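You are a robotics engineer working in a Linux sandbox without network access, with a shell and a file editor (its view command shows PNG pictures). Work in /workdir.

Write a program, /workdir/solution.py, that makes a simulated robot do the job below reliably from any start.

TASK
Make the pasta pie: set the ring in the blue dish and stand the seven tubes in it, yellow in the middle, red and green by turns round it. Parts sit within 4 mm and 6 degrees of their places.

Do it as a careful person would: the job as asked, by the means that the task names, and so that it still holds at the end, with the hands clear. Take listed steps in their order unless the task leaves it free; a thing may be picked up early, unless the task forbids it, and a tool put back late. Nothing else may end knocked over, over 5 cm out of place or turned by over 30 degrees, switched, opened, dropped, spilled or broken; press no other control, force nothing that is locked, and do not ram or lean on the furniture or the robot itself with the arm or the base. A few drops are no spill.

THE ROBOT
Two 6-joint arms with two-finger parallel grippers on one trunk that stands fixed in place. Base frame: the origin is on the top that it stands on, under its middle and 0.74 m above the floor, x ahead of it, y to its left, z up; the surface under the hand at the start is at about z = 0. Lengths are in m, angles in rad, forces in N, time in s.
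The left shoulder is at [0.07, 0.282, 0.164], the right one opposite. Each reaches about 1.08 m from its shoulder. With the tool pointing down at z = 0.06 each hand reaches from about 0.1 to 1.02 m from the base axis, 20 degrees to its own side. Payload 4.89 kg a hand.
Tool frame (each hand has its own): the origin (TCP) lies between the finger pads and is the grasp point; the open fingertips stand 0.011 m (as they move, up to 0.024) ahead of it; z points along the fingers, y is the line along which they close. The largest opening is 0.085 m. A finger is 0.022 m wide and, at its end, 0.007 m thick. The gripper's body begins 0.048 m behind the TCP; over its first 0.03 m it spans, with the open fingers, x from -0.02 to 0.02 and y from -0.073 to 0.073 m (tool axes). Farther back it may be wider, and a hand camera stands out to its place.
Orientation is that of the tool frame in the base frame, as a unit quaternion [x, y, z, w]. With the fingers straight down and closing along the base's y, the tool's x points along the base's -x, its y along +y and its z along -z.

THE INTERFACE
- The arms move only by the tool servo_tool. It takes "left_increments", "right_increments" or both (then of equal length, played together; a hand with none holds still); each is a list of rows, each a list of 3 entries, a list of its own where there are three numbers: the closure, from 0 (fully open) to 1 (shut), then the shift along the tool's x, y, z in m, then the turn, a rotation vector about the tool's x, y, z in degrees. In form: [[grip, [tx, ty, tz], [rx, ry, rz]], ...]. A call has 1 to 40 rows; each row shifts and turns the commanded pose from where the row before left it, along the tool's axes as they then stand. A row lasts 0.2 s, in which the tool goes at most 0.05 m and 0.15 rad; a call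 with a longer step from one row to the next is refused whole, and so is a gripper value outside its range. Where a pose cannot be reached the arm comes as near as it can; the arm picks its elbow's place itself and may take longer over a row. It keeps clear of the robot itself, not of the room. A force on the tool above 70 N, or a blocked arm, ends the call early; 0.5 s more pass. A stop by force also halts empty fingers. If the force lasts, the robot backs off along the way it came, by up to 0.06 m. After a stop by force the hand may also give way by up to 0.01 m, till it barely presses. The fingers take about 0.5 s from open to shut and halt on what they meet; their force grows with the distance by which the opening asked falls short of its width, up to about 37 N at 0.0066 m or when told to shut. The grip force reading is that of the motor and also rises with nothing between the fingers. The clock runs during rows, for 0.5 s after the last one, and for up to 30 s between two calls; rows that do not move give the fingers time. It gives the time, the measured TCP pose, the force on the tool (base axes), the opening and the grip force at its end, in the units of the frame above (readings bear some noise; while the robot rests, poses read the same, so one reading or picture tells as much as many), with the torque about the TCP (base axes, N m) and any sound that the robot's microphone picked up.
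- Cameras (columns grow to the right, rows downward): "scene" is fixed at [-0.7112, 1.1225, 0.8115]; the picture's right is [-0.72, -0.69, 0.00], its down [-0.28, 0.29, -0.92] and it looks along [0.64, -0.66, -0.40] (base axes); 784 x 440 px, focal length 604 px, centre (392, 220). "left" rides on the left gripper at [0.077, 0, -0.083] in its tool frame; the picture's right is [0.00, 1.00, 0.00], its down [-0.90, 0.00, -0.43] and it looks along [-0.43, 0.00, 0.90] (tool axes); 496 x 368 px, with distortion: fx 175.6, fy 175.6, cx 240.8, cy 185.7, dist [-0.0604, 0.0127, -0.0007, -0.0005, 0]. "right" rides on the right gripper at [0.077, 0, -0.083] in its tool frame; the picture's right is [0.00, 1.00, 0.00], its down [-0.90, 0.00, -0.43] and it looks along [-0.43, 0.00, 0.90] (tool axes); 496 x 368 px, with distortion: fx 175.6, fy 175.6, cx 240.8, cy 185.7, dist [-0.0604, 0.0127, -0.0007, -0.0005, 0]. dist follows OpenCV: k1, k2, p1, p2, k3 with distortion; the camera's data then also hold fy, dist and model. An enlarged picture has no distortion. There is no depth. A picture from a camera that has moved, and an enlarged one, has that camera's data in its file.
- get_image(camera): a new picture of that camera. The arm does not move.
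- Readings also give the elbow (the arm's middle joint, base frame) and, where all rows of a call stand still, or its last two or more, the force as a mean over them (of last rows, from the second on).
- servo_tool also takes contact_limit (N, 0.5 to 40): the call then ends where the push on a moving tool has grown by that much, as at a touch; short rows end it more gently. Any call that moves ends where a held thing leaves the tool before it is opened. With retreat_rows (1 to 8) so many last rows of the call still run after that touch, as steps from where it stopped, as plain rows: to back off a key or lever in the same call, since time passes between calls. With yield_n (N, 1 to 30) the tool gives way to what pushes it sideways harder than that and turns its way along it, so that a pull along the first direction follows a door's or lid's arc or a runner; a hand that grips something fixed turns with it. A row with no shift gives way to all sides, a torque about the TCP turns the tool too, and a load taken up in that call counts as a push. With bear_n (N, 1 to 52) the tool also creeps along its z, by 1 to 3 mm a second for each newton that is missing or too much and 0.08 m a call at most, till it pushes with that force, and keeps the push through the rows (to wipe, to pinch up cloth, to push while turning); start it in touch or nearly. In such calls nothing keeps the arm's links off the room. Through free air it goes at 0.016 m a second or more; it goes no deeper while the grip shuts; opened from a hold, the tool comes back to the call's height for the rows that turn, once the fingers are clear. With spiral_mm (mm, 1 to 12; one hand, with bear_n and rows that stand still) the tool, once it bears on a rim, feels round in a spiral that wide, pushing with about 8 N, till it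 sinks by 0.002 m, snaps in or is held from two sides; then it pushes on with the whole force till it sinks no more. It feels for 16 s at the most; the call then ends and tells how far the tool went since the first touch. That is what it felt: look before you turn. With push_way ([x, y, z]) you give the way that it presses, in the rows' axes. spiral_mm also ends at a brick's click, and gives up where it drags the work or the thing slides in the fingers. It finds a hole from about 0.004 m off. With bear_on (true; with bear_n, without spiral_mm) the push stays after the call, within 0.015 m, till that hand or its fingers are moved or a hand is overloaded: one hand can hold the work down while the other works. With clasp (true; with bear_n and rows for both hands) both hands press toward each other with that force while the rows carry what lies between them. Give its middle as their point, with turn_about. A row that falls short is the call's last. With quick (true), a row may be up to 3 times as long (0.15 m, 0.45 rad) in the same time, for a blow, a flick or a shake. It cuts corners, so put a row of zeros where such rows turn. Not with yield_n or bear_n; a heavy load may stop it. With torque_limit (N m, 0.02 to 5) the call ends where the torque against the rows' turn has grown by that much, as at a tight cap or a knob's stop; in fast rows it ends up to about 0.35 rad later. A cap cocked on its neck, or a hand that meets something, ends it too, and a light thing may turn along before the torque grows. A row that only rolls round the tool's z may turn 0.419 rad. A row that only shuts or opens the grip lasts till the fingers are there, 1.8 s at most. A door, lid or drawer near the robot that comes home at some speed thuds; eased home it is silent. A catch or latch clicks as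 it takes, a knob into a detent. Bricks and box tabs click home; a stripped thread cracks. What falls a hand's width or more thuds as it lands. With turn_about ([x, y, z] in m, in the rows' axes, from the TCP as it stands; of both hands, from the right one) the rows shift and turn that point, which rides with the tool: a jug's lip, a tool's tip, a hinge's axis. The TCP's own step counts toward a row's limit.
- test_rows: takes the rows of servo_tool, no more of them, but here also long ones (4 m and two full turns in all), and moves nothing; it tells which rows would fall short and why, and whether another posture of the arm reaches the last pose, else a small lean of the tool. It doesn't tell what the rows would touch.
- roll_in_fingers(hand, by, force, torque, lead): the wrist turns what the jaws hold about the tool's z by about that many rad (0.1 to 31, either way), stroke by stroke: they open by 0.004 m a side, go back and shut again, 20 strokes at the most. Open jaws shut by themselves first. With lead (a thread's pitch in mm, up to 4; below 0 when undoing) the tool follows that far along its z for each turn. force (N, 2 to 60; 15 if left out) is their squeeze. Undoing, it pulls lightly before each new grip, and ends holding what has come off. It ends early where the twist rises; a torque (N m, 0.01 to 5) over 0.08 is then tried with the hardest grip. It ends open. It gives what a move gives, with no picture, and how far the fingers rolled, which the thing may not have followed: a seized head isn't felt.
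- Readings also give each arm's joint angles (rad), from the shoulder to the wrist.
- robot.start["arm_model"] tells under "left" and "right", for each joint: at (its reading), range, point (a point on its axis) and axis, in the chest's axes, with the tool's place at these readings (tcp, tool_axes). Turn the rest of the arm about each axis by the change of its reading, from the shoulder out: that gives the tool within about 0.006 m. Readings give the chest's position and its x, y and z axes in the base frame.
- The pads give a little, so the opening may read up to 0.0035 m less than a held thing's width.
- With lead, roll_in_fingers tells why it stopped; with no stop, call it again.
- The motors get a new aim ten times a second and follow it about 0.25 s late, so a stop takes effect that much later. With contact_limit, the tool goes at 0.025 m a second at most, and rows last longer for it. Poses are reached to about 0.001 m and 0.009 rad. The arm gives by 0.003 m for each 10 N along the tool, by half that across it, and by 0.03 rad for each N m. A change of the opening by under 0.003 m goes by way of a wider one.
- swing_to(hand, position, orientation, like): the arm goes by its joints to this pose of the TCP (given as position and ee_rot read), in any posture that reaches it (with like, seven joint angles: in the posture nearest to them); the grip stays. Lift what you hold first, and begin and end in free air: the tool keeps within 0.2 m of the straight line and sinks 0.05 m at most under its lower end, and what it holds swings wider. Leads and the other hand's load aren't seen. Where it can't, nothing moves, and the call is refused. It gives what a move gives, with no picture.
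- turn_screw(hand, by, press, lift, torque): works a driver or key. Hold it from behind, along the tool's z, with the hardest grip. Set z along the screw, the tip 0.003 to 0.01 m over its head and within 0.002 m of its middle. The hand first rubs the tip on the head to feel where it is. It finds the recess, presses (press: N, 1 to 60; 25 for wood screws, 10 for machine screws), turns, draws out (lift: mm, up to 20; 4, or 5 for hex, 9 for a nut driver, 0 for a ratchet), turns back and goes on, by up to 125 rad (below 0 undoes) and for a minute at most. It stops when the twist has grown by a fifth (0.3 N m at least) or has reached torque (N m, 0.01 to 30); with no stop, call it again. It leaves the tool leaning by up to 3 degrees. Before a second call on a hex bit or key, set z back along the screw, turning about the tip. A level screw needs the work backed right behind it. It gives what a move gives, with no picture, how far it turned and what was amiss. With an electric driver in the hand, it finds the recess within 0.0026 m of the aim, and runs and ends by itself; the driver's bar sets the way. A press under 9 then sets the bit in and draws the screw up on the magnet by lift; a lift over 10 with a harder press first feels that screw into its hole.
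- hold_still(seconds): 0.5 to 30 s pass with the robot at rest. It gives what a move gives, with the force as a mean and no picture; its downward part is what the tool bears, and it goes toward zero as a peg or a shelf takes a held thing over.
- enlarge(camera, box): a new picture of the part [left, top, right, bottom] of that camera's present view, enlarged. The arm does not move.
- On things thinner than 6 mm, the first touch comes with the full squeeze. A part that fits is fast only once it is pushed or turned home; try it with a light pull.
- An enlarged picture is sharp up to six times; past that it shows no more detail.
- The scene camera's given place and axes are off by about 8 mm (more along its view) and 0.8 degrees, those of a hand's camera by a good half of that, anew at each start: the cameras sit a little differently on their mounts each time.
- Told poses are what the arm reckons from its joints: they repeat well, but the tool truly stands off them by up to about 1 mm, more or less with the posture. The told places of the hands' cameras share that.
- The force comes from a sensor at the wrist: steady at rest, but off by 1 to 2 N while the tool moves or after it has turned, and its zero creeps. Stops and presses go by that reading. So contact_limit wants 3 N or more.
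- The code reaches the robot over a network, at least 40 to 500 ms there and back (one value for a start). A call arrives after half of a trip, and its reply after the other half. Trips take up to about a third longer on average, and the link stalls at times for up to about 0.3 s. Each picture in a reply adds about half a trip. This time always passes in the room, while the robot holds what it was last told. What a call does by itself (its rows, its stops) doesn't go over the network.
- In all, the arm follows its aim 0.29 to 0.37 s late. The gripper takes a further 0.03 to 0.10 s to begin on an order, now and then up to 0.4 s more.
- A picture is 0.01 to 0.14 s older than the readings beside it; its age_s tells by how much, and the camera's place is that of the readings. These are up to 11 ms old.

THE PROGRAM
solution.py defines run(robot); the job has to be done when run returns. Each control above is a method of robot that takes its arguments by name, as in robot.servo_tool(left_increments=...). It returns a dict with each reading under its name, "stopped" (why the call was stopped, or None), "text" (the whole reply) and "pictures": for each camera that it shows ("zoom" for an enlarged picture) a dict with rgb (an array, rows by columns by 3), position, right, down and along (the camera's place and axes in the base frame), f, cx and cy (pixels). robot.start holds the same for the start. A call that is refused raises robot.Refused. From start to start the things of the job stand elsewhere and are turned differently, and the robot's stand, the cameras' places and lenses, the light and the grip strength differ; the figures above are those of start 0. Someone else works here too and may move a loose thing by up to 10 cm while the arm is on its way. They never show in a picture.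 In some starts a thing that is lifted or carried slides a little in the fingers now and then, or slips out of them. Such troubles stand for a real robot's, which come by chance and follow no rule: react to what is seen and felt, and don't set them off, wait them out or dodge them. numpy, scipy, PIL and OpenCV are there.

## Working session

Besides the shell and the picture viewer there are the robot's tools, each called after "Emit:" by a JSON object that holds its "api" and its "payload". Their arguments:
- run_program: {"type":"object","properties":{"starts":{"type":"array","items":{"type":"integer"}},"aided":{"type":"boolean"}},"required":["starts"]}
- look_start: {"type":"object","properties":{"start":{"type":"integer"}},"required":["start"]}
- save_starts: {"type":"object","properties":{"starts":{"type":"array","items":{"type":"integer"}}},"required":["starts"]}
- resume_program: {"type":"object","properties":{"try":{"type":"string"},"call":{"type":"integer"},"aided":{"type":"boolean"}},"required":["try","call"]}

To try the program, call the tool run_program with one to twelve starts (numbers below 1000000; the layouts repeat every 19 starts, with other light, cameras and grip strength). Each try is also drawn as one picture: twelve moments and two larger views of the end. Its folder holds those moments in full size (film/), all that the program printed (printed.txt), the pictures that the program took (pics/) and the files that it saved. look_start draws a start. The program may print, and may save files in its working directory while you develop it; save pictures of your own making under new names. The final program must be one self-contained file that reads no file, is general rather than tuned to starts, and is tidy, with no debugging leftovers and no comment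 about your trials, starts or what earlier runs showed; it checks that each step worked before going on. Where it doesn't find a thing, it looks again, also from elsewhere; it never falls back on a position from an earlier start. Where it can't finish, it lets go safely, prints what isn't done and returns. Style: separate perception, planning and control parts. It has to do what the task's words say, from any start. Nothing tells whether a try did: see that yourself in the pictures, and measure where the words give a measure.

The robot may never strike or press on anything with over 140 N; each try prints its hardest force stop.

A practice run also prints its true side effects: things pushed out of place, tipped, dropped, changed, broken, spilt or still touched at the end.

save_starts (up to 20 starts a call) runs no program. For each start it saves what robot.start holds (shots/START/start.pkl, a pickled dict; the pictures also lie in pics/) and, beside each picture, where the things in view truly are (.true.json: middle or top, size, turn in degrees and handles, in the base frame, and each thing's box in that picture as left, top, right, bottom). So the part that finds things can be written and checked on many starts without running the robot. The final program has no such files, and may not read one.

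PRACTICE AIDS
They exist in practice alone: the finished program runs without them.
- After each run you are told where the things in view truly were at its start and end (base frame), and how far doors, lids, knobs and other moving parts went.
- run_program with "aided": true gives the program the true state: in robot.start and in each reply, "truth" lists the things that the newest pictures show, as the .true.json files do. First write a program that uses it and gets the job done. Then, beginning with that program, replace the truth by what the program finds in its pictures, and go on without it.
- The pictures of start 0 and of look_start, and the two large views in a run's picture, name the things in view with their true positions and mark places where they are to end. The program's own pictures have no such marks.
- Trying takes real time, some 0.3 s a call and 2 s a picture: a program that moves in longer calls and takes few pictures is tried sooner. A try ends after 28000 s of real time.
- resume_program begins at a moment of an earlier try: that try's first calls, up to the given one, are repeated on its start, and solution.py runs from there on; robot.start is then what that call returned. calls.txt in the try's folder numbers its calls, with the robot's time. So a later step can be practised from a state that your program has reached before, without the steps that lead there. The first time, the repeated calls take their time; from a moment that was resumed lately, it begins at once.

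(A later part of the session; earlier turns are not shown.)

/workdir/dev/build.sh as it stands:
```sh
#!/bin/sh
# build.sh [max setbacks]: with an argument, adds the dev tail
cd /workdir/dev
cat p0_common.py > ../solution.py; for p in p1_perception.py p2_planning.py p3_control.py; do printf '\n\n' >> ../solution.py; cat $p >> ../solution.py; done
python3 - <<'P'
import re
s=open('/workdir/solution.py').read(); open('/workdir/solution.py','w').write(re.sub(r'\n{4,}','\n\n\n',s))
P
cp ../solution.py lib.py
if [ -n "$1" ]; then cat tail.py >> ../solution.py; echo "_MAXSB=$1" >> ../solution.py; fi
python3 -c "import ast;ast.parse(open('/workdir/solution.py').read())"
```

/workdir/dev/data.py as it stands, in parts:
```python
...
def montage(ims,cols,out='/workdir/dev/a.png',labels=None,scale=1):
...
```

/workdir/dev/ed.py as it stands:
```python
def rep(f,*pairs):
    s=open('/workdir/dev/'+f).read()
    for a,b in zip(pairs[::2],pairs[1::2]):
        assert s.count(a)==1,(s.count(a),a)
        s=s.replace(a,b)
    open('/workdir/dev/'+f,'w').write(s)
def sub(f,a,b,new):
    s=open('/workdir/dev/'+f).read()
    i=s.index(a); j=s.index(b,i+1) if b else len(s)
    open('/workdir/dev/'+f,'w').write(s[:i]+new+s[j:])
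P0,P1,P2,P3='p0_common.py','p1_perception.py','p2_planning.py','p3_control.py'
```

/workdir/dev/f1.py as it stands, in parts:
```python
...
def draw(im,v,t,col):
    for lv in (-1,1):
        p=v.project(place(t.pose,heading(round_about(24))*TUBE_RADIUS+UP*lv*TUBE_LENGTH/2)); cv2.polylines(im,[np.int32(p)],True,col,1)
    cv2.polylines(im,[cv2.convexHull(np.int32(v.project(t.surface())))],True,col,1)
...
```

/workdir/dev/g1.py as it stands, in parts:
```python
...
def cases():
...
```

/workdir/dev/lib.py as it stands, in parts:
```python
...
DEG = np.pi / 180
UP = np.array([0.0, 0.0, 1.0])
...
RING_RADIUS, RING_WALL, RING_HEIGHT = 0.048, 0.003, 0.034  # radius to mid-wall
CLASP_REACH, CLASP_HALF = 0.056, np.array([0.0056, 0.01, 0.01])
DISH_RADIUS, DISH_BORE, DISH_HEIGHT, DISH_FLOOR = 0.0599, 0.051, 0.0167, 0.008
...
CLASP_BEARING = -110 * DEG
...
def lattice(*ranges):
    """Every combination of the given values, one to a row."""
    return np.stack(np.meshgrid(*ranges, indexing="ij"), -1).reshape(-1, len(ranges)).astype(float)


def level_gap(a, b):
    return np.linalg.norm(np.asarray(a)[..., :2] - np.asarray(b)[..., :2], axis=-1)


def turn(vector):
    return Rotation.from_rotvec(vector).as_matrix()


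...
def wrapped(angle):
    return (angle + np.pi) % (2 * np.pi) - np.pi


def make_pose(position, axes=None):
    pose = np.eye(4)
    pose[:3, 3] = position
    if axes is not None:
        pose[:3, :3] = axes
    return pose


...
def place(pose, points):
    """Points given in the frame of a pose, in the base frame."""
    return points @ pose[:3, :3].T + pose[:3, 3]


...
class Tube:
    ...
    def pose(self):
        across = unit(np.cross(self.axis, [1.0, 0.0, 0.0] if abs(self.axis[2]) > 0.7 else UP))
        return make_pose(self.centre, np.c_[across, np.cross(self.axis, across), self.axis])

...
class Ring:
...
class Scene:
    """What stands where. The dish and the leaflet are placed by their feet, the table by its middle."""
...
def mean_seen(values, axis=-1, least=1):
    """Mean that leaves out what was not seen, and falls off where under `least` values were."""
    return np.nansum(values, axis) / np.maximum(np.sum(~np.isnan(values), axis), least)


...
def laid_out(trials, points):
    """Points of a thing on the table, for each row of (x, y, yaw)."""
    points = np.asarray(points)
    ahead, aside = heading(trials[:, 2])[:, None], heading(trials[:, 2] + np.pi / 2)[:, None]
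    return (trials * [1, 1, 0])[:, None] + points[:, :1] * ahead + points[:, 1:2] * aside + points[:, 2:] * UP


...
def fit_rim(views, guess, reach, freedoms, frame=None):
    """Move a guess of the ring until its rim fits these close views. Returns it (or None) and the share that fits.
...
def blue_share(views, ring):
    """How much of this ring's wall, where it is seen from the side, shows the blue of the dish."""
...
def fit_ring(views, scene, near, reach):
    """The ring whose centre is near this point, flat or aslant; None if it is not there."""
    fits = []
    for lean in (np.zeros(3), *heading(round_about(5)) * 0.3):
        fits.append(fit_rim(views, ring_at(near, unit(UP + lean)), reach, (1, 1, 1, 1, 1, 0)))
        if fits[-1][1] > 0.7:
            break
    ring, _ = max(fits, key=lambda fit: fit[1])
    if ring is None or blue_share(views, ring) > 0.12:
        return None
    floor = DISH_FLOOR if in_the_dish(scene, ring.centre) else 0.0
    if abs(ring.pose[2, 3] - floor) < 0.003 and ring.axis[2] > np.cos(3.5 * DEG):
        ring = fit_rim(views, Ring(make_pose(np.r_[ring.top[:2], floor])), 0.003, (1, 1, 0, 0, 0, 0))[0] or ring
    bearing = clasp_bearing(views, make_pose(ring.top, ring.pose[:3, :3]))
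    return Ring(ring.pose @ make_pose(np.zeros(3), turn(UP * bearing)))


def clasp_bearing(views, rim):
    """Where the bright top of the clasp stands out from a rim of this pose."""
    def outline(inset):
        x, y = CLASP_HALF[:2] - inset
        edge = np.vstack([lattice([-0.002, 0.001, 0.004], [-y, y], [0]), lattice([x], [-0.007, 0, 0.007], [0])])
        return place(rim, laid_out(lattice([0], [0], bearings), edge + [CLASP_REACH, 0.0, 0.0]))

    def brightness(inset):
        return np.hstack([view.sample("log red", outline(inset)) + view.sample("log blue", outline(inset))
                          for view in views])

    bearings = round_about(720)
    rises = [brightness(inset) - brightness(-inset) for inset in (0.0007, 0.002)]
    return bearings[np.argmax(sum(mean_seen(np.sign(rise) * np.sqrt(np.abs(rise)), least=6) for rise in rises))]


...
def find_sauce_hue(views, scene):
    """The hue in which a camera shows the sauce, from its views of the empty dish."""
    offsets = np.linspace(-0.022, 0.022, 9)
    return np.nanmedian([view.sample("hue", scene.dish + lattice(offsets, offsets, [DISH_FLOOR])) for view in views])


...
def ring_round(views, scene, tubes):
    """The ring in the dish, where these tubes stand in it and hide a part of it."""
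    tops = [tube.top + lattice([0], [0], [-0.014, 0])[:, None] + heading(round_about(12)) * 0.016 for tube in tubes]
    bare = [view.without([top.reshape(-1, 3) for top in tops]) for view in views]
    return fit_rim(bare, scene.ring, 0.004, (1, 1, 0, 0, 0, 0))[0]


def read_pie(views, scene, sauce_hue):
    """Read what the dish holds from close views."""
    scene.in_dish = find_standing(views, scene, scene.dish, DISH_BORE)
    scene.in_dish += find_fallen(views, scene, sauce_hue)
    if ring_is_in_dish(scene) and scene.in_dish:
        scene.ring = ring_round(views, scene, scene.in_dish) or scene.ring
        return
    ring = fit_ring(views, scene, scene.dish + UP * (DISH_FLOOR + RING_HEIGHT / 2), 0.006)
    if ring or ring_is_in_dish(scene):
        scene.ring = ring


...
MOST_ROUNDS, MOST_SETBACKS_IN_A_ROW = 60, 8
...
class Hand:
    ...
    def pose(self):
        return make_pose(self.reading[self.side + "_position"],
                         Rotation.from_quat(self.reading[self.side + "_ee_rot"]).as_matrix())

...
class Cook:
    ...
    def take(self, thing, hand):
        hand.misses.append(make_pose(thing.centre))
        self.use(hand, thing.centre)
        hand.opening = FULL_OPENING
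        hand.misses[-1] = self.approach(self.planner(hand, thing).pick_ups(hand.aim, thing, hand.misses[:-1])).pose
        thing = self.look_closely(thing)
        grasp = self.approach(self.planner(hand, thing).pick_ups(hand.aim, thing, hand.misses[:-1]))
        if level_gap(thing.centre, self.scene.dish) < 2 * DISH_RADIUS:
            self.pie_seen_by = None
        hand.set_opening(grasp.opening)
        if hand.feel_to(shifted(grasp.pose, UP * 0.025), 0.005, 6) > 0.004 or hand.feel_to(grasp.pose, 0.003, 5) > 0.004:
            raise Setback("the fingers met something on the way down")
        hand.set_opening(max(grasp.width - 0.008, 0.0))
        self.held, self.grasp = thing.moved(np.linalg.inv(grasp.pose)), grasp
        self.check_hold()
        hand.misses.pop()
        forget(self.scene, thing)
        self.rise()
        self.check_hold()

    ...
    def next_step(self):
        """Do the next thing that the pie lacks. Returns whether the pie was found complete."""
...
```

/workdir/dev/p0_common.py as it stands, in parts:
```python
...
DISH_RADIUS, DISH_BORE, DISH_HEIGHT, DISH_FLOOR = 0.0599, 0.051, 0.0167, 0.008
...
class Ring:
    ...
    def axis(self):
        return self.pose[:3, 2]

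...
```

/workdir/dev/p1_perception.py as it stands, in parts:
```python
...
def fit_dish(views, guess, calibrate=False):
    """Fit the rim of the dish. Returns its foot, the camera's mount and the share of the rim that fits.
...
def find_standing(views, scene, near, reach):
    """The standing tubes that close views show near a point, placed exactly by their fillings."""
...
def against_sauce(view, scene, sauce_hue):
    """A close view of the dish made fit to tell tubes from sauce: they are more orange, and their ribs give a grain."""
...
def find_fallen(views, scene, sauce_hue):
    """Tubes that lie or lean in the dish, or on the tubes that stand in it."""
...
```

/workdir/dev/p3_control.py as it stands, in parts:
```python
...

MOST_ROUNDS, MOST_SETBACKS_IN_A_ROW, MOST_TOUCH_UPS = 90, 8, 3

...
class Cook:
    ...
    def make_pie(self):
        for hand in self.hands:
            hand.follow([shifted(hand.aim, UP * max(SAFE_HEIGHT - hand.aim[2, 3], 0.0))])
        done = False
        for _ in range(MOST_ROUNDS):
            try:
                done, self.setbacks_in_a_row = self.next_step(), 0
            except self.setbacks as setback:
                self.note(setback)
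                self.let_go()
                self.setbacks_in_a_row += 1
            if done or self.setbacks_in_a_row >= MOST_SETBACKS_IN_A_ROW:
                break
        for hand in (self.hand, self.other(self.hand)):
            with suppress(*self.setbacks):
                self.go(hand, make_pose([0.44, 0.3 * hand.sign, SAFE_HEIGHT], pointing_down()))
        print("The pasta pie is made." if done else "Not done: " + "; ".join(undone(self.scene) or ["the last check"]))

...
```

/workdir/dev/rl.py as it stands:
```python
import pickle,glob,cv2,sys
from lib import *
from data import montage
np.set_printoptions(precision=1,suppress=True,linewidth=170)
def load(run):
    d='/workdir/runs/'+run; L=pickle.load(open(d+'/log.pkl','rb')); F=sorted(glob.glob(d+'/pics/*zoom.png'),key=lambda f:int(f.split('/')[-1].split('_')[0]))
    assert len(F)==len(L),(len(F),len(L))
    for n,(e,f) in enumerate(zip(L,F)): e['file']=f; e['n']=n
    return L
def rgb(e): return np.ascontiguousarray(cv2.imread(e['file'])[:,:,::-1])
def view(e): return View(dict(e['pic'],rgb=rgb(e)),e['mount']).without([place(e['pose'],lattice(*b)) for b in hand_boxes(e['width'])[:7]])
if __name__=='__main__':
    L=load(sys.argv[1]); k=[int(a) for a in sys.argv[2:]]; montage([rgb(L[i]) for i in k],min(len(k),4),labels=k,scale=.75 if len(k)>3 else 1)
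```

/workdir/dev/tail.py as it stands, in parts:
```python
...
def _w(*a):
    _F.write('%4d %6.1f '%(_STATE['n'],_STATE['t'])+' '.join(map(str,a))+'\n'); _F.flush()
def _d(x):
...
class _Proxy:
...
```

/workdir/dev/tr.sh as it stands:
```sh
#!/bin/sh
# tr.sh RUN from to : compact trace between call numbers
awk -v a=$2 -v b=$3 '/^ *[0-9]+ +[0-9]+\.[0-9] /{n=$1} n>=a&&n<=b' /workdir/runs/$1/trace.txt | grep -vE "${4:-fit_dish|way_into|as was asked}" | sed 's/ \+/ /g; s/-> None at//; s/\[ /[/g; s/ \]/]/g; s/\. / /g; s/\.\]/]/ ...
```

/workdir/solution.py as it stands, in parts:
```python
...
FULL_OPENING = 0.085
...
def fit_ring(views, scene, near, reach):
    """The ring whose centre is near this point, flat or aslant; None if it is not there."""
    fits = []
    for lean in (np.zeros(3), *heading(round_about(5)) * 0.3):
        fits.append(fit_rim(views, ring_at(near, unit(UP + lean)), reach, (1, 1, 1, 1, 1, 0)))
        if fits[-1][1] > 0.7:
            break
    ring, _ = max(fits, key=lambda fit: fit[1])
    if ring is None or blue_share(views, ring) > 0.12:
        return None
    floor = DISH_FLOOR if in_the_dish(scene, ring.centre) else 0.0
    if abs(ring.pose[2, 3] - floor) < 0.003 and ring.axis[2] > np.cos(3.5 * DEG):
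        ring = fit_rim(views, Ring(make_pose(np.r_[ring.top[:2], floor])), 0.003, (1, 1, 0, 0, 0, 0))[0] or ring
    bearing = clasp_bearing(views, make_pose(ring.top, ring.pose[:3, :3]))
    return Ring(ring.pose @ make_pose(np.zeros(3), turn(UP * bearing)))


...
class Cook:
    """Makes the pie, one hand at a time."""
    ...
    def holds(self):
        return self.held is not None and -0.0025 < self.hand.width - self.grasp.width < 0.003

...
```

```bash
cd /workdir/dev; python3 - <<'E'
from ed import *
rep(P3,'MOST_ROUNDS, MOST_SETBACKS_IN_A_ROW, MOST_TOUCH_UPS = 90, 8, 3','MOST_ROUNDS, MOST_SETBACKS, MOST_SETBACKS_IN_A_ROW, MOST_TOUCH_UPS = 100, 30, 8, 3',
'''        hand.misses.pop()
''','''        hand.misses.pop()
        self.setbacks_in_a_row = 0
''','''        done = False
''','''        done, setbacks = False, 0
''','done, self.setbacks_in_a_row = self.next_step(), 0','done = self.next_step()',
'''                self.setbacks_in_a_row += 1
            if done or self.setbacks_in_a_row''','''                setbacks, self.setbacks_in_a_row = setbacks + 1, self.setbacks_in_a_row + 1
            if done or setbacks >= MOST_SETBACKS or self.setbacks_in_a_row''')
rep(P1,'''    bearing = clasp_bearing(views, make_pose(ring.top, ring.pose[:3, :3]))
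    return Ring(ring.pose @ make_pose(np.zeros(3), turn(UP * bearing)))
''','''    return with_clasp(views, ring)
''','''def clasp_bearing(views, rim):
    """Where the bright top of the clasp stands out from a rim of this pose."""''','''def with_clasp(views, ring):
    """The ring, turned to where the bright top of its clasp stands out from the rim."""''',
'return place(rim, laid_out(lattice([0], [0], bearings), edge + [CLASP_REACH, 0.0, 0.0]))','return place(ring.pose, laid_out(lattice([0], [0], bearings), edge + [CLASP_REACH, 0.0, RING_HEIGHT]))',
'''    return bearings[np.argmax(sum(mean_seen(np.sign(rise) * np.sqrt(np.abs(rise)), least=6) for rise in rises))]
''','''    merits = sum(mean_seen(np.sign(rise) * np.sqrt(np.abs(rise)), least=6) for rise in rises)
    return Ring(ring.pose @ make_pose(np.zeros(3), turn(UP * bearings[np.argmax(merits)])))
''','''    return fit_rim(bare, scene.ring, 0.004, (1, 1, 0, 0, 0, 0))[0]
''','''    ring, _ = fit_rim(bare, scene.ring, 0.004, (1, 1, 0, 0, 0, 0))
    return with_clasp(bare, ring or scene.ring)
''','ring_round(views, scene, scene.in_dish) or scene.ring','ring_round(views, scene, scene.in_dish)')
E
./build.sh; cat > f5.py <<'E'
from rl import *
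for d in sum((sorted(glob.glob('/workdir/runs/%s*'%a)) for a in sys.argv[1:]),[]):
    run=d.split('/')[-1]; L=load(run); out=[]
    dish=np.array([t for c in L for t in (c['truth'] or []) if 'dish' in t['name']][0]['centre']); dish[2]=0
    H={h:find_sauce_hue([view(c) for c in L if c['tag']=='calibrate' and c['hand']==h],Scene(dish=dish)) for h in ('left','right')}
    M=[e for e in L if e['tag']=='inspect_pie']; G=[M[k:k+2] for k in range(0,min(len(M)-1,36),2)]
    M=[e for e in L if e['tag']=='_make']; G+=[M[k:k+2] for k in range(0,len(M),5)]
    for E in G:
        T=[t for t in E[0]['truth'] if 'ring' in t['name'] and level_gap(t['centre'],dish)<.01]
        if not T: continue
        V=[view(e) for e in E]; sc=Scene(dish=dish,ring=Ring(make_pose(dish+UP*DISH_FLOOR,turn(UP*CLASP_BEARING))))
        read_pie(V,sc,H[E[0]['hand']]); out.append(np.nan if sc.ring is None else wrapped(sc.ring.bearing-T[0]['yaw']*DEG)/DEG)
    print(run,np.array(out),flush=True)
E
export OMP_NUM_THREADS=1; (python3 f5.py 013 > o1 & python3 f5.py 015 014 > o2; wait); cat o1 o2 | sed 's/ \+/ /g'
cat > g4.py <<'E'
from g1 import *
import lib
o=[]
for i,(name,dish,c,T,S,C) in enumerate(cases()):
    V=[view(e) for e in C]; r=fit_ring(V,Scene(dish=dish),c+[.003,.003,-.003],.012)
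    o.append(name+(' None' if r is None else ' %.2f %.0f'%(blue_share(V,r),wrapped(r.bearing-T['yaw']*DEG)/DEG)))
print(' | '.join(o))
E
python3 g4.py
```

```text
013_start19 [-1. -0.5 0. -0.5 -0.5 -1. -0.5 -1. -0.5 0. ]
013_start22 [-1. 0. 0. -0.5 0. 0. 0. -2. -2. 0.5 0. ]
013_start23 [-0.5 -0.5 0. 0. 0. 0. 0. 0. 0. 0. -1. -0.5]
013_start24 [-1. -0. -0. -0.5 -0.5 -0.5 -0.5 -0.5 -0.5 -0.5 -0. 0. 0. 0. ]
013_start26 [ 0. 0. -0.5 0. 0.5 0. 0.5 0. 0. -0.5 -0.5]
013_start27 [-1. 0. -0.5 -1. 0. 0. 0. 0. -0.5 0. 0. 0. 0. 0. -0.5 0. -0.5]
013_start31 [-0. -0. 0.5 -0. -0. 0.5 0.5 0.5 -2.5 0.5 0.5 -0. ]
013_start33 [-0.5 -0.5 -0.5 0. 0. 0.5 0. 0.5 0.5 0.5 0. 0.5 0. 0. 0. 0. 0. ]
015_start32 [-0.5 0. 0. 0. -1. -1. -1. 0. ]
015_start33 [-0.5 0.5 0. 0.5 0.5 0.5 0. 0. 0.5 1. 1. 1. 0.5 0.5 0.5]
015_start34 [0. 0.5 0.5 1. 0.5 0.5 0.5 0.5 1. 1. 0.5 1. ]
015_start35 [-1. -0.5 -0.5 -1. -1. -0.5 -0.5 0. -0.5 -0.5 -0.5 -0.5 -1. -1. -1.5 -0.5]
015_start36 [-1.5 -1. -0.5 -1. -0.5 -2. -2. -0.5 -0.5 -2. -2. ]
015_start37 [ 0. -0.5 -1. 0. -0.5 0.5 -0.5 -0.5 0.5 1. 0. 0. ]
014_start27 [-1. -0.5 0. -0.5]
014_start38 [-1. -1. -1.]
014_start39 [-1. -0.5 -1. -1. ]
014_start40 [-1. -0.5 0. 0. -0.5 -0.5 0.5 -0.5]
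014_start41 [-0.5 0. 0. 0. 0. -1. 0. 0. ]
014_start42 [-0.5 -0.5 0. 0. 0. 0. ]
014_start44 [-0. 0. 0. 0.5 0. 0.5 -0.5]
014_start47 [-1. -0.5 -0.5 0. ]
014_start48 [-1. -0.5 -0.5 -0.5]
014_start49 [-0.5 -0.5 0. 0. -1. ]
57:41 0.06 -0 | 57:60 None | 57:71 0.00 0 | 57:82 0.00 -0 | 57:93 0.00 -1 | 57:104 0.00 -0 | 57:115 0.00 -0 | 58:37 None | 58:48 None | 58:77 0.00 0 | 58:88 0.00 1 | 58:107 0.00 -22 | 59:41 0.00 0 | 59:52 0.01 -1 | 59:71 0.00 -1 | 59:82 0.00 0 | 59:93 0.00 -1 | 59:108 0.03 177 | 60:41 0.03 -1 | 60:52 0.05 1 | 60:63 0.00 1 | 60:83 0.00 -0 | 60:94 0.00 1 | 60:105 0.00 -0 | 63:41 0.02 -1 | 63:56 0.00 -1 | 65:45 0.00 -0 | 65:56 0.07 0 | 65:67 0.00 1 | 65:78 0.05 -0 | 65:89 0.00 0 | 65:100 0.00 1 | 65:111 0.00 -0 | 66:41 0.00 0 | 66:56 0.07 1 | 66:67 0.00 3 | 66:78 None | 66:89 0.00 8 | 66:100 0.00 18 | 66:111 0.00 -4 | 68:46 0.11 1 | 68:57 0.00 -0 | 68:68 0.00 -1 | 68:79 0.00 0 | 68:90 0.00 -1 | 68:101 0.00 -0
```

```bash
cd /workdir/dev; cat > g5.py <<'E'
from g1 import *
import lib
vals=[]; bs=lib.blue_share; fr=lib.fit_rim; last=[]
def b(v,r): x=bs(v,r); vals.append((round(float(x),2),round(float(max(last)),2))); return x
def f(*a): r=fr(*a); last.append(r[1]); return r
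lib.blue_share=b; lib.fit_rim=f
for i,(name,dish,c,T,S,C) in enumerate(cases()):
    last.clear()
    if level_gap(c,dish)<.1: fit_ring([view(e) for e in C],Scene(dish=dish),c+[.003,.003,-.003],.012)
print('true',sorted(vals)[-8:]); vals.clear(); n=0
for d in sum((sorted(glob.glob('/workdir/runs/%s*'%a)) for a in ('013','014','015')),[]):
    L=load(d.split('/')[-1]); dish=np.array([t for c in L for t in (c['truth'] or []) if 'dish' in t['name']][0]['centre']); dish[2]=0
    V=[view(e) for e in L if e['tag']=='inspect_pie'][:2] if 0 else [view(e) for e in [e for e in L if e['tag']=='inspect_pie'][:2]]
    for reach in (.006,.012): last.clear(); fit_ring(V,Scene(dish=dish),dish+UP*.025,reach); n+=1
print('false',n,sorted(vals))
E
python3 g5.py
```

```text
true [(0.05, 0.94), (0.06, 0.95), (0.08, 0.91), (0.11, 0.98), (0.12, 0.87), (0.17, 0.78), (0.17, 0.86), (0.26, 1.0)]
false 48 [(0.65, 0.33), (0.67, 0.29), (0.69, 0.31), (0.7, 0.29), (0.71, 0.35), (0.72, 0.29), (0.73, 0.4), (0.75, 0.32), (0.75, 0.34), (0.75, 0.35), (0.76, 0.29), (0.78, 0.35), (0.8, 0.32), (0.81, 0.3), (0.82, 0.37), (0.83, 0.44), (0.84, 0.39), (0.85, 0.44), (0.9, 0.34), (0.9, 0.4), (0.93, 0.41), (0.93, 0.46), (0.94, 0.41), (0.94, 0.45), (0.98, 0.3), (0.98, 0.4), (0.98, 0.45), (0.99, 0.4), (1.0, 0.35), (1.0, 0.36), (1.0, 0.37), (1.0, 0.38), (1.0, 0.38), (1.0, 0.46)]
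```

```bash
cd /workdir/dev; python3 - <<'E'
from ed import *
rep(P1,'''    ring, _ = max(fits, key=lambda fit: fit[1])
    if ring is None or blue_share(views, ring) > 0.12:''','''    ring, share = max(fits, key=lambda fit: fit[1])
    if ring is None or blue_share(views, ring) > 0.4 * share:''')
E
cat > chaos_tail.py <<'E'
_rng=np.random.default_rng(); _COOK=[]
_init=Cook.__init__
def _init2(self,r): _init(self,r); _COOK.append(self)
Cook.__init__=_init2
_ga=_Proxy.__getattr__
def _servo(s,**k):
    f=_ga(s,'servo_tool'); c=_COOK[0]; key=c.hand.side+'_increments'
    if key in k and c.holds() and k[key][0][0]>1-(c.grasp.width-.002)/FULL_OPENING and _STATE.get('slips',0)<_MAXSLIP:
        rows=k[key]; n=_rng.geometric(_PSLIP*(2 if isinstance(c.held,Ring) else 1))-1
        if n<len(rows):
            _STATE['slips']=_STATE.get('slips',0)+1; g=rows[0][0]; z=[0,0,0]
            f(**{**k,key:rows[:n]+[[max(g-.16,0),a,b] for _,a,b in rows[n:n+3]]})
            r=dict(f(**{key:[[g,z,z]]})); r['stopped']='simulated slip'; _w('  ! SLIP',_d(c.held)[:4],'at',_d(np.array(r[c.hand.side+'_position']))); return r
    return f(**k)
_Proxy.servo_tool=_servo
_PSLIP=.01; _MAXSLIP=7
E
cat > chaos.sh <<'E'
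#!/bin/sh
cd /workdir/dev; ./build.sh ${1:-22}; cat chaos_tail.py >> ../solution.py
E
chmod +x chaos.sh; ./chaos.sh
```

```text
(no output)
```

Emit:
{"api": "run_program", "payload": {"starts": [52,57,59,61,62,64], "aided": true}}

```text
start 52: the program ran to its end; ended at 1893 s after 979 calls; force stops 0; side effects: none; picture: runs/017_start52/film.png
truly, at the start (base frame, m): baking ring middle [0.255, 0.43, 0.017], turned -149.0 degrees; filled pasta tube middle [0.305, -0.202, 0.034], turned -86.0 degrees; filled pasta tube middle [0.014, 0.236, 0.024], turned 46.0 degrees; filled pasta tube middle [0.257, 0.164, 0.034], turned -135.0 degrees; filled pasta tube middle [0.253, -0.132, 0.034], turned -144.0 degrees; filled pasta tube middle [0.218, 0.231, 0.034], turned 35.0 degrees; filled pasta tube middle [0.326, -0.144, 0.034], turned -161.0 degrees; filled pasta tube middle [0.062, -0.07, 0.024], turned 66.0 degrees; leaflet middle [0.498, 0.034, 0.133], turned -102.0 degrees; iron pie dish middle [0.255, 0.011, 0.009], turned -90.0 degrees; floured board middle [0.268, -0.172, 0.005], turned -86.0 degrees; floured board middle [0.228, 0.18, 0.005], turned -90.0 degrees
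truly, at the end (base frame, m): baking ring middle [0.253, 0.007, 0.025], turned -110.0 degrees; filled pasta tube middle [0.254, 0.012, 0.032], turned -53.0 degrees; filled pasta tube middle [0.226, -0.002, 0.032], turned 97.0 degrees; filled pasta tube middle [0.282, 0.026, 0.032], turned -142.0 degrees; filled pasta tube middle [0.254, 0.043, 0.032], turned 107.0 degrees; filled pasta tube middle [0.228, 0.028, 0.032], turned 25.0 degrees; filled pasta tube middle [0.283, -0.003, 0.032], turned -120.0 degrees; filled pasta tube middle [0.254, -0.017, 0.032], turned 96.0 degrees; leaflet middle [0.498, 0.034, 0.133], turned -102.0 degrees; floured board middle [0.268, -0.172, 0.005], turned -86.0 degrees; floured board middle [0.228, 0.18, 0.005], turned -90.0 degrees
The pasta pie is made.
setbacks 14

start 57: the program ran to its end; ended at 592 s after 354 calls; force stops 0; side effects: none; picture: runs/017_start57/film.png
truly, at the start (base frame, m): baking ring middle [0.314, 0.337, 0.017], turned -62.0 degrees; filled pasta tube middle [0.432, -0.274, 0.034], turned 38.0 degrees; filled pasta tube middle [0.426, 0.208, 0.024], turned -54.0 degrees; filled pasta tube middle [0.436, 0.087, 0.024], turned 171.0 degrees; filled pasta tube middle [0.265, -0.26, 0.024], turned -78.0 degrees; filled pasta tube middle [0.297, 0.064, 0.034], turned -177.0 degrees; filled pasta tube middle [0.409, -0.206, 0.034], turned 39.0 degrees; filled pasta tube middle [0.289, -0.362, 0.024], turned 166.0 degrees; leaflet middle [0.64, -0.119, 0.133], turned -87.0 degrees; floured board middle [0.413, -0.237, 0.005], turned -84.0 degrees; floured board middle [0.315, 0.076, 0.005], turned -88.0 degrees; iron pie dish middle [0.355, -0.089, 0.009], turned -90.0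 degrees
truly, at the end (base frame, m): baking ring middle [0.352, -0.094, 0.025], turned -110.0 degrees; filled pasta tube middle [0.354, -0.089, 0.032], turned 64.0 degrees; filled pasta tube middle [0.38, -0.103, 0.032], turned -104.0 degrees; filled pasta tube middle [0.38, -0.073, 0.032], turned 161.0 degrees; filled pasta tube middle [0.327, -0.102, 0.032], turned -65.0 degrees; filled pasta tube middle [0.327, -0.073, 0.032], turned -122.0 degrees; filled pasta tube middle [0.354, -0.057, 0.032], turned 44.0 degrees; filled pasta tube middle [0.354, -0.12, 0.032], turned -118.0 degrees; floured board middle [0.413, -0.237, 0.005], turned -84.0 degrees; leaflet middle [0.64, -0.119, 0.133], turned -87.0 degrees; iron pie dish middle [0.355, -0.089, 0.009], turned -90.0 degrees; floured board middle [0.315, 0.076, 0.005], turned -88.0 degrees
The pasta pie is made.
setbacks 2

start 59: the program ran to its end; ended at 767 s after 486 calls; force stops 0; side effects: none; picture: runs/017_start59/film.png
truly, at the start (base frame, m): baking ring middle [0.418, 0.327, 0.017], turned -89.0 degrees; filled pasta tube middle [0.275, -0.258, 0.034], turned 72.0 degrees; filled pasta tube middle [0.234, 0.134, 0.024], turned 122.0 degrees; filled pasta tube middle [0.409, -0.013, 0.015], turned -5.0 degrees; filled pasta tube middle [0.21, -0.12, 0.024], turned -93.0 degrees; filled pasta tube middle [0.224, -0.053, 0.024], turned 124.0 degrees; filled pasta tube middle [0.438, -0.214, 0.024], turned 58.0 degrees; leaflet middle [0.619, 0.007, 0.133], turned -79.0 degrees; iron pie dish middle [0.355, -0.089, 0.009], turned -90.0 degrees; floured board middle [0.24, -0.281, 0.005], turned -80.0 degrees; floured board middle [0.381, 0.111, 0.005], turned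 -101.0 degrees
truly, at the end (base frame, m): baking ring middle [0.353, -0.095, 0.025], turned -109.0 degrees; filled pasta tube middle [0.354, -0.089, 0.032], turned 82.0 degrees; filled pasta tube middle [0.327, -0.103, 0.032], turned -121.0 degrees; filled pasta tube middle [0.356, -0.121, 0.032], turned 16.0 degrees; filled pasta tube middle [0.382, -0.105, 0.032], turned -103.0 degrees; filled pasta tube middle [0.381, -0.073, 0.032], turned 145.0 degrees; filled pasta tube middle [0.354, -0.059, 0.032], turned 33.0 degrees; filled pasta tube middle [0.326, -0.073, 0.032], turned 6.0 degrees; floured board middle [0.381, 0.111, 0.005], turned -101.0 degrees; floured board middle [0.24, -0.281, 0.005], turned -80.0 degrees; iron pie dish middle [0.355, -0.089, 0.009], turned -90.0 degrees; leaflet middle [0.619, 0.007, 0.133], turned -79.0 degrees
The pasta pie is made.
setbacks 3

start 61: the program ran to its end; ended at 787 s after 532 calls; force stops 0; side effects: none; picture: runs/017_start61/film.png
truly, at the start (base frame, m): baking ring middle [0.216, 0.276, 0.017], turned -121.0 degrees; filled pasta tube middle [0.515, -0.303, 0.024], turned 150.0 degrees; filled pasta tube middle [0.152, -0.008, 0.024], turned -80.0 degrees; filled pasta tube middle [0.405, -0.015, 0.015], turned -171.0 degrees; filled pasta tube middle [0.325, -0.171, 0.015], turned 15.0 degrees; filled pasta tube middle [0.219, -0.086, 0.024], turned 111.0 degrees; filled pasta tube middle [0.456, -0.166, 0.024], turned 121.0 degrees; filled pasta tube middle [0.244, -0.224, 0.024], turned 113.0 degrees; leaflet middle [0.605, -0.046, 0.133], turned -95.0 degrees; floured board middle [0.38, 0.094, 0.005], turned -82.0 degrees; floured board middle [0.355, -0.264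, 0.005], turned -90.0 degrees; iron pie dish middle [0.355, -0.089, 0.009], turned -90.0 degrees
truly, at the end (base frame, m): baking ring middle [0.353, -0.094, 0.025], turned -110.0 degrees; filled pasta tube middle [0.355, -0.089, 0.032], turned -94.0 degrees; filled pasta tube middle [0.382, -0.105, 0.032], turned -105.0 degrees; filled pasta tube middle [0.354, -0.121, 0.032], turned 86.0 degrees; filled pasta tube middle [0.328, -0.103, 0.032], turned -117.0 degrees; filled pasta tube middle [0.381, -0.072, 0.032], turned 131.0 degrees; filled pasta tube middle [0.354, -0.059, 0.032], turned 126.0 degrees; filled pasta tube middle [0.327, -0.073, 0.032], turned -177.0 degrees; floured board middle [0.355, -0.264, 0.005], turned -90.0 degrees; leaflet middle [0.605, -0.046, 0.133], turned -95.0 degrees; floured board middle [0.38, 0.094, 0.005], turned -82.0 degrees; iron pie dish middle [0.355, -0.089, 0.009], turned -90.0 degrees
The pasta pie is made.
setbacks 4

start 62: the program ran to its end; ended at 1564 s after 870 calls; force stops 0; side effects: none; picture: runs/017_start62/film.png
truly, at the start (base frame, m): baking ring middle [0.178, 0.287, 0.017], turned 61.0 degrees; filled pasta tube middle [0.368, -0.322, 0.034], turned 30.0 degrees; filled pasta tube middle [0.249, 0.096, 0.024], turned -62.0 degrees; filled pasta tube middle [0.387, 0.153, 0.034], turned 138.0 degrees; filled pasta tube middle [0.219, -0.034, 0.024], turned -176.0 degrees; filled pasta tube middle [0.391, 0.053, 0.034], turned -162.0 degrees; filled pasta tube middle [0.356, -0.193, 0.015], turned 177.0 degrees; filled pasta tube middle [0.223, -0.202, 0.024], turned -170.0 degrees; leaflet middle [0.621, -0.161, 0.133], turned -92.0 degrees; floured board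 middle [0.372, 0.104, 0.005], turned -77.0 degrees; floured board middle [0.328, -0.279, 0.005], turned -99.0 degrees; iron pie dish middle [0.355, -0.089, 0.009], turned -90.0 degrees
truly, at the end (base frame, m): baking ring middle [0.353, -0.096, 0.025], turned -107.0 degrees; filled pasta tube middle [0.356, -0.091, 0.032], turned 67.0 degrees; filled pasta tube middle [0.382, -0.106, 0.032], turned 38.0 degrees; filled pasta tube middle [0.356, -0.121, 0.032], turned 7.0 degrees; filled pasta tube middle [0.354, -0.061, 0.032], turned 136.0 degrees; filled pasta tube middle [0.381, -0.075, 0.032], turned -180.0 degrees; filled pasta tube middle [0.328, -0.105, 0.032], turned 6.0 degrees; filled pasta tube middle [0.327, -0.074, 0.032], turned 4.0 degrees; leaflet middle [0.621, -0.161, 0.133], turned -92.0 degrees; floured board middle [0.328, -0.28, 0.005], turned -99.0 degrees; floured board middle [0.371, 0.105, 0.005], turned -77.0 degrees; iron pie dish middle [0.355, -0.089, 0.009], turned -90.0 degrees
The pasta pie is made.
setbacks 8

start 64: the program ran to its end; ended at 1055 s after 660 calls; force stops 0; side effects: none; picture: runs/017_start64/film.png
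truly, at the start (base frame, m): baking ring middle [0.205, 0.283, 0.017], turned 119.0 degrees; filled pasta tube middle [0.312, -0.298, 0.034], turned 59.0 degrees; filled pasta tube middle [0.147, -0.007, 0.024], turned -6.0 degrees; filled pasta tube middle [0.364, 0.038, 0.034], turned 80.0 degrees; filled pasta tube middle [0.19, -0.066, 0.024], turned -166.0 degrees; filled pasta tube middle [0.291, -0.229, 0.034], turned -87.0 degrees; filled pasta tube middle [0.432, -0.426, 0.024], turned -78.0 degrees; leaflet middle [0.586, -0.051, 0.133], turned -79.0 degrees; floured board middle [0.362, 0.083, 0.005], turned -86.0 degrees; iron pie dish middle [0.355, -0.089, 0.009], turned -90.0 degrees
truly, at the end (base frame, m): baking ring middle [0.354, -0.095, 0.025], turned -109.0 degrees; filled pasta tube middle [0.354, -0.089, 0.032], turned -93.0 degrees; filled pasta tube middle [0.381, -0.105, 0.032], turned 36.0 degrees; filled pasta tube middle [0.383, -0.073, 0.032], turned 64.0 degrees; filled pasta tube middle [0.328, -0.103, 0.032], turned 131.0 degrees; filled pasta tube middle [0.327, -0.074, 0.032], turned -92.0 degrees; filled pasta tube middle [0.355, -0.058, 0.032], turned -111.0 degrees; filled pasta tube middle [0.355, -0.119, 0.032], turned -33.0 degrees; leaflet middle [0.586, -0.051, 0.133], turned -79.0 degrees; floured board middle [0.256, -0.258, 0.005], turned -69.0 degrees; iron pie dish middle [0.355, -0.089, 0.009], turned -90.0 degrees; floured board middle [0.362, 0.083, 0.005], turned -86.0 degrees
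The pasta pie is made.
setbacks 8
```

```bash
cd /workdir/dev; cat > sb.sh <<'E'
#!/bin/sh
# sb.sh NNN [max] : setbacks and odd replies of a run
for d in /workdir/runs/$1_start*; do grep -E "SETBACK|  !|Error" $d/trace.txt | grep -vE "as was asked|test_rows|SETBACK simulated|! servo_tool.*held thing|heard': 'thud'.$" | sed -E "s/ +/ /g; s/^ ?([0-9]+) [0-9.]+/${d##*start}:\1/; s/'//g; s/; the commanded pose.*one//; s/next_step, //; s/SETBACK //; s/add_tube, stand_in_pie/tube/; s/\.[0-9]*//g" | cut -c1-200 | head -${2:-30}; done
E
./sb.sh 017
```

```text
52:80 the ring is not to be had [add_ring]
52:96 the ring is not to be had [add_ring]
52:112 the ring is not to be had [add_ring]
52:165 ! SLIP ring at [282 50 49]
52:203 ! SLIP g[ 0 at [281 26 73]
52:261 ! SLIP r[ 0 at [254 42 134]
52:306 ! SLIP r[ 0 at [577 344 55]
52:325 ! SLIP r[ 0 at [578 344 106]
52:325 the fingers do not hold what they should [tube, take, check_hold]
52:361 the fingers do not hold what they should [tube, take, check_hold]
52:395 the hand has no room there [tube, take, approach]
52:438 the fingers do not hold what they should [tube, look_at_held, check_hold]
52:476 the fingers met something on the way down [put_aside, take]
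52:515 the fingers met something on the way down [put_aside, take]
52:564 the fingers met something on the way down [put_aside, take]
52:626 the fingers met something on the way down [put_aside, take]
52:691 ! SLIP r[ 0 at [577 345 87 ]
52:691 the spot is not free [put_aside, set_down]
52:730 ! SLIP r[ 7 at [576 369 134]
57:98 ! SLIP ring at [ 375 -132 134]
57:170 ! SLIP r[ 0 at [ 379 -103 73]
57:287 ! SLIP g[ 0 at [ 355 -118 80]
57:287 the fingers do not hold what they should [tube, insert, check_hold]
59:94 the fingers do not hold what they should [add_ring, set_ring, take, check_hold]
59:220 ! SLIP r[ 0 at [234 134 134]
59:220 the fingers do not hold what they should [tube, take, check_hold]
59:357 ! SLIP g[-7 at [543 293 39]
59:406 ! SLIP r[-7 at [195 35 135]
61:102 the fingers do not hold what they should [add_ring, set_ring, take, check_hold]
61:154 ! SLIP ring at [ 376 -131 72]
61:205 ! SLIP ring at [361 -41 56]
61:364 ! SLIP y[-0 at [354 -88 80]
61:364 the fingers do not hold what they should [tube, insert, check_hold]
61:403 ! SLIP g[ 7 at [286 46 134]
62:166 ! SLIP r[ 0 at [ 379 -102 88]
62:166 the fingers do not hold what they should [tube, insert, check_hold]
62:239 ! SLIP g[ 0 at [328 -72 77]
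62:264 ! SLIP y[-0 at [350 -93 115]
62:265 the fingers do not hold what they should [tube, look_at_held, check_hold]
62:371 ! SLIP g[ 0 at [ 355 -123 116]
62:372 the fingers do not hold what they should [tube, look_at_held, check_hold]
62:438 ! SLIP r[-7 at [423 -28 135]
62:502 ! SLIP r[ 7 at [514 147 135]
62:557 the thing is not where it was [tube, take, look_closely]
62:610 ! SLIP r[ 7 at [599 197 37]
62:622 the fingers do not hold what they should [tube, take, check_hold]
62:700 the tube caught on its way in [tube]
64:104 ! SLIP ring at [219 230 96]
64:104 the fingers do not hold what they should [add_ring, set_ring, take, check_hold]
64:150 ! SLIP ring at [243 189 135]
64:195 ! SLIP ring at [306 61 134]
64:292 ! SLIP g[ 1 at [382 -72 126]
64:337 ! SLIP r[ 1 at [ 380 -103 97]
64:338 the fingers do not hold what they should [tube, insert, check_hold]
64:377 ! SLIP r[ 0 at [ 312 -172 134]
64:479 ! SLIP y[ 0 at [ 349 -118 134]
64:518 stopped in row 29 (right hand): the held thing left the tool [tube, set_down, approach, move]
```

```bash
cd /workdir/dev; W=220 ./tr.sh 017_start52 60 150 'fit_dish|way_into|as was asked|loose|^ *in |set_op'| awk '/test_rows/{c++; if(c%12!=1) next} {print}'; W=240 ./tr.sh 017_start52 438 690 'fit_dish|way_into|as was asked|loose|read_table|set_op|look_closely|read_pie' | awk '/^ in /{if($0==l)next; l=$0} {print}'
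```

```text
 64 110.9 fit_ring [v20, v21] dish[255.2 11.6 0] None boards0
 64 110.9 read_pie [v20, v21] dish[255.2 11.6 0] None boards0
 80 131.5 read_table [v22, v23, v24, v25, v26, v27, v28, v29] dish[255.2 11.6 0] ring[255.2 438.7 0] b0.0 t[0 0] boards2
 80 131.5 choose [ring[255.2 438.7 0] b0.0 t[0 0]] -> None 
 80 131.5 SETBACK the ring is not to be had ['next_step', 'add_ring']
 96 155.2 read_table [v30, v31, v32, v33, v34, v35, v36, v37] dish[255.2 11.6 0] ring[255.6 438.3 0] b0.0 t[0 0] boards2
 96 155.2 choose [ring[255.6 438.3 0] b0.0 t[0 0]] -> None 
 96 155.2 SETBACK the ring is not to be had ['next_step', 'add_ring']
 112 178.5 read_table [v38, v39, v40, v41, v42, v43, v44, v45] dish[255.2 11.6 0] ring[254.7 439.3 0] b0.0 t[0 0] boards2
 112 178.5 choose [ring[254.7 439.3 0] b0.0 t[0 0]] -> None 
 112 178.5 SETBACK the ring is not to be had ['next_step', 'add_ring']
 140 222.0 read_table [v46, v47, v48, v49, v50, v51, v52, v53] dish[255.2 11.6 0] ring[263.1 432.2 1] b0.0 t[0 0] boards2
 140 222.0 choose [ring[263.1 432.2 1] b0.0 t[0 0]] -> [ring[263.1 432.2 1] b0.0 t[0 0], left] 
 144 237.9 approach  -> V([297 466.2 42.1] z[0 0 -1] x[0.7 -0.7 0] o30 c3.1 rp0) 
 146 237.9 ! test_rows {'left hand would fall short': "row 2 (row 2: the arm would meet the robot's body; short by 0.011 m and 0.0 rad; no clear posture reaches the last pose from here; it does with the tool turned by [-
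 438 793.4 SETBACK the fingers do not hold what they should ['next_step', 'add_tube', 'stand_in_pie', 'look_at_held', 'check_hold']
 in [r[283.5 -4.1 32], g[282.7 25.6 32], r[250.8 22.1 23] t90.0]  -> None 
 in [r[283.2 -4.2 32], g[282.4 25.5 32], r[250 20.3 23] t90.0]  -> None (1.6s)
 in [r[283.2 -4.2 32], g[282.4 25.5 32], r[250 20.3 23] t90.0] -> True (1.4s)
 467 842.7 choose [r[250 20.3 23] t90.0] -> [r[250 20.3 23] t90.0, right] 
 471 856.2 approach  -> V([250 20.3 36.4] z[0 -0 -1] x[-1 0.2 -0] o57 c12.6 rp0) 
 473 858.4 approach  -> V([250 20.3 36.4] z[0 -0 -1] x[-1 0.2 -0] o57 c12.6 rp0) 
 475 864.4 feel_to right [250 20.3 61.4] 0.0050 6 -> -0.0004 at[249.9 20.1 61] w57.1 F[-0.4, 1.2, -0.4] 
 476 866.2 feel_to right [250 20.3 36.4] 0.0030 5 -> 0.0188 at[250 20.6 55.2] w57.1 F[1.0, -0.5, 0.3] 
 476 866.2 SETBACK the fingers met something on the way down ['next_step', 'put_aside', 'take']
 in [r[283.3 -4.2 32], g[282.6 25.5 32], r[250.4 21.7 23] t90.0]  -> None 
 in [r[283.1 -4.3 32], g[282.4 25.4 32], r[250.1 19.9 23] t90.0]  -> None (1.6s)
 in [r[283.1 -4.3 32], g[282.4 25.4 32], r[250.1 19.9 23] t90.0] -> True (1.5s)
 506 916.4 choose [r[250.1 19.9 23] t90.0] -> [r[250.1 19.9 23] t90.0, left] 
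 510 928.0 approach  -> V([250.1 19.9 36.4] z[0 -0 -1] x[-1 0.2 -0] o57 c12.1 rp0) 
 512 930.3 approach  -> V([250.1 19.9 36.4] z[0 -0 -1] x[-1 0.2 -0] o57 c12.1 rp0) 
 514 936.2 feel_to left [250.1 19.9 61.4] 0.0050 6 -> 0.0007 at[250.1 19.6 62.1] w56.8 F[-0.1, 0.0, 0.9] 
 515 938.2 feel_to left [250.1 19.9 36.4] 0.0030 5 -> 0.0175 at[250.4 19.4 53.9] w56.8 F[0.1, -0.4, -0.5] 
 515 938.2 SETBACK the fingers met something on the way down ['next_step', 'put_aside', 'take']
 in [r[283.6 -3.5 32], g[282.8 26.1 32], r[249.6 21 23] t90.0]  -> None 
 in [r[283.3 -3.5 32], g[282.5 26.2 32], r[249.5 21.2 23] t90.0]  -> None (1.5s)
 in [r[283.3 -3.5 32], g[282.5 26.2 32], r[249.5 21.2 23] t90.0] -> True (2.0s)
 557 1006.0 choose [r[249.5 21.2 23] t90.0] -> [r[249.5 21.2 23] t90.0, right] 
 559 1019.0 approach  -> V([249.5 21.2 36.4] z[0 -0 -1] x[1 -0.2 0] o57 c14.1 rp0) 
 561 1021.3 approach  -> V([249.5 21.2 36.4] z[0 -0 -1] x[1 -0.2 0] o57 c14.1 rp0) 
 563 1027.2 feel_to right [249.5 21.2 61.4] 0.0050 6 -> 0.0003 at[249.3 21.6 61.7] w57.1 F[-0.9, -0.5, 0.6] 
 564 1029.0 feel_to right [249.5 21.2 36.4] 0.0030 5 -> 0.0189 at[249.9 21.7 55.3] w57.1 F[0.9, 0.1, -0.9] 
 564 1029.0 SETBACK the fingers met something on the way down ['next_step', 'put_aside', 'take']
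 in [r[283.4 -4.2 32], g[282.7 25.5 32], r[250.7 20.5 23] t90.0]  -> None 
 in [r[283.2 -4.3 32], g[282.5 25.4 32], r[250.3 20.7 23] t90.0]  -> None (1.4s)
 in [r[283.2 -4.3 32], g[282.5 25.4 32], r[250.3 20.7 23] t90.0] -> True (2.7s)
 616 1121.9 choose [r[250.3 20.7 23] t90.0] -> [r[250.3 20.7 23] t90.0, left] 
 621 1141.7 approach  -> V([250.3 20.7 36.4] z[0 -0 -1] x[1 -0.2 0] o57 c13.4 rp0) 
 623 1144.0 approach  -> V([250.3 20.7 36.4] z[0 -0 -1] x[1 -0.2 0] o57 c13.4 rp0) 
 625 1149.9 feel_to left [250.3 20.7 61.4] 0.0050 6 -> 0.0012 at[251.1 20.2 62.6] w56.8 F[0.1, 0.0, 0.6] 
 626 1152.2 feel_to left [250.3 20.7 36.4] 0.0030 5 -> 0.0140 at[251.2 19.4 50.4] w56.4 F[0.8, -1.8, -1.0] 
 626 1152.2 SETBACK the fingers met something on the way down ['next_step', 'put_aside', 'take']
 in [r[283.2 -3.3 32], g[282.5 26.3 32], r[249.6 20.9 23] t90.0]  -> None 
 in [r[283.1 -3.2 32], g[282.4 26.4 32], r[249.6 20.9 23] t90.0]  -> None (1.5s)
 in [r[283.1 -3.2 32], g[282.4 26.4 32], r[249.6 20.9 23] t90.0] -> True (2.7s)
 678 1242.7 choose [r[249.6 20.9 23] t90.0] -> [r[249.6 20.9 23] t90.0, left] 
 680 1252.6 approach  -> V([249.6 20.9 36.4] z[0 -0 -1] x[-1 0.2 -0] o57 c16.2 rp0) 
 682 1254.8 approach  -> V([249.6 20.9 36.4] z[0 -0 -1] x[-1 0.2 -0] o57 c16.2 rp0) 
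 684 1260.7 feel_to left [249.6 20.9 61.4] 0.0050 6 -> 0.0003 at[250 20.6 61.7] w56.8 F[-0.2, -0.5, -0.6] 
 685 1263.8 feel_to left [249.6 20.9 36.4] 0.0030 5 -> 0.0011 at[250.3 19.6 37.5] w56.8 F[1.2, -2.8, 2.5] 
 689 1276.3 approach  -> V([577.5 345 28.4] z[0 0 -1] x[-1 0 0] o64 c1.3 rp0) 
```

```bash
cd /workdir/dev; cat > f6.py <<'E'
from f1 import draw
from rl import *
run,call=sys.argv[1],int(sys.argv[2]); ims=[]
L=load(run); E=[e for e in L if e['call']>=call and e['tag']=='inspect_pie'][:4]
dish=fit_dish([view(e) for e in E],(E[0]['pose'][:3,3]+E[1]['pose'][:3,3])/2)[0]; sc=Scene(dish=dish)
h=find_sauce_hue([view(c) for c in L if c['tag']=='calibrate' and c['hand']==E[0]['hand']],sc)
V=[view(e) for e in E]; sc.in_dish=find_standing(V,sc,dish,DISH_BORE); F=find_fallen(V,sc,h)
print([(t['centre'],t['yaw'],t['tilt']) for t in E[0]['truth'] if level_gap(t['centre'],dish)<.06],[(t.centre*1000,np.degrees(np.arctan2(t.axis[1],t.axis[0])),t.axis[2]) for t in F])
for v,e in zip(V,E):
    im=rgb(e)
    for t in F: draw(im,v,t,(255,255,255))
    ims+=[im]
ims+=[np.uint8(np.nan_to_num(against_sauce(v,sc,h).layers['red'],nan=.3)[...,None].repeat(3,2)*255) for v in V]
montage(ims,4,scale=.75)
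E
python3 f6.py 017_start52 438
```

```text
[([0.252, 0.006, 0.025], -111.0, 0), ([0.25, 0.021, 0.023], -13.0, 90), ([0.282, 0.026, 0.032], -141.0, 0), ([0.283, -0.004, 0.032], -120.0, 0), ([0.255, 0.011, 0.009], -90.0, 0)] [(array([250. ,  20.2,  23. ]), np.float64(75.20489271068871), np.float64(6.123233995736766e-17))]
```

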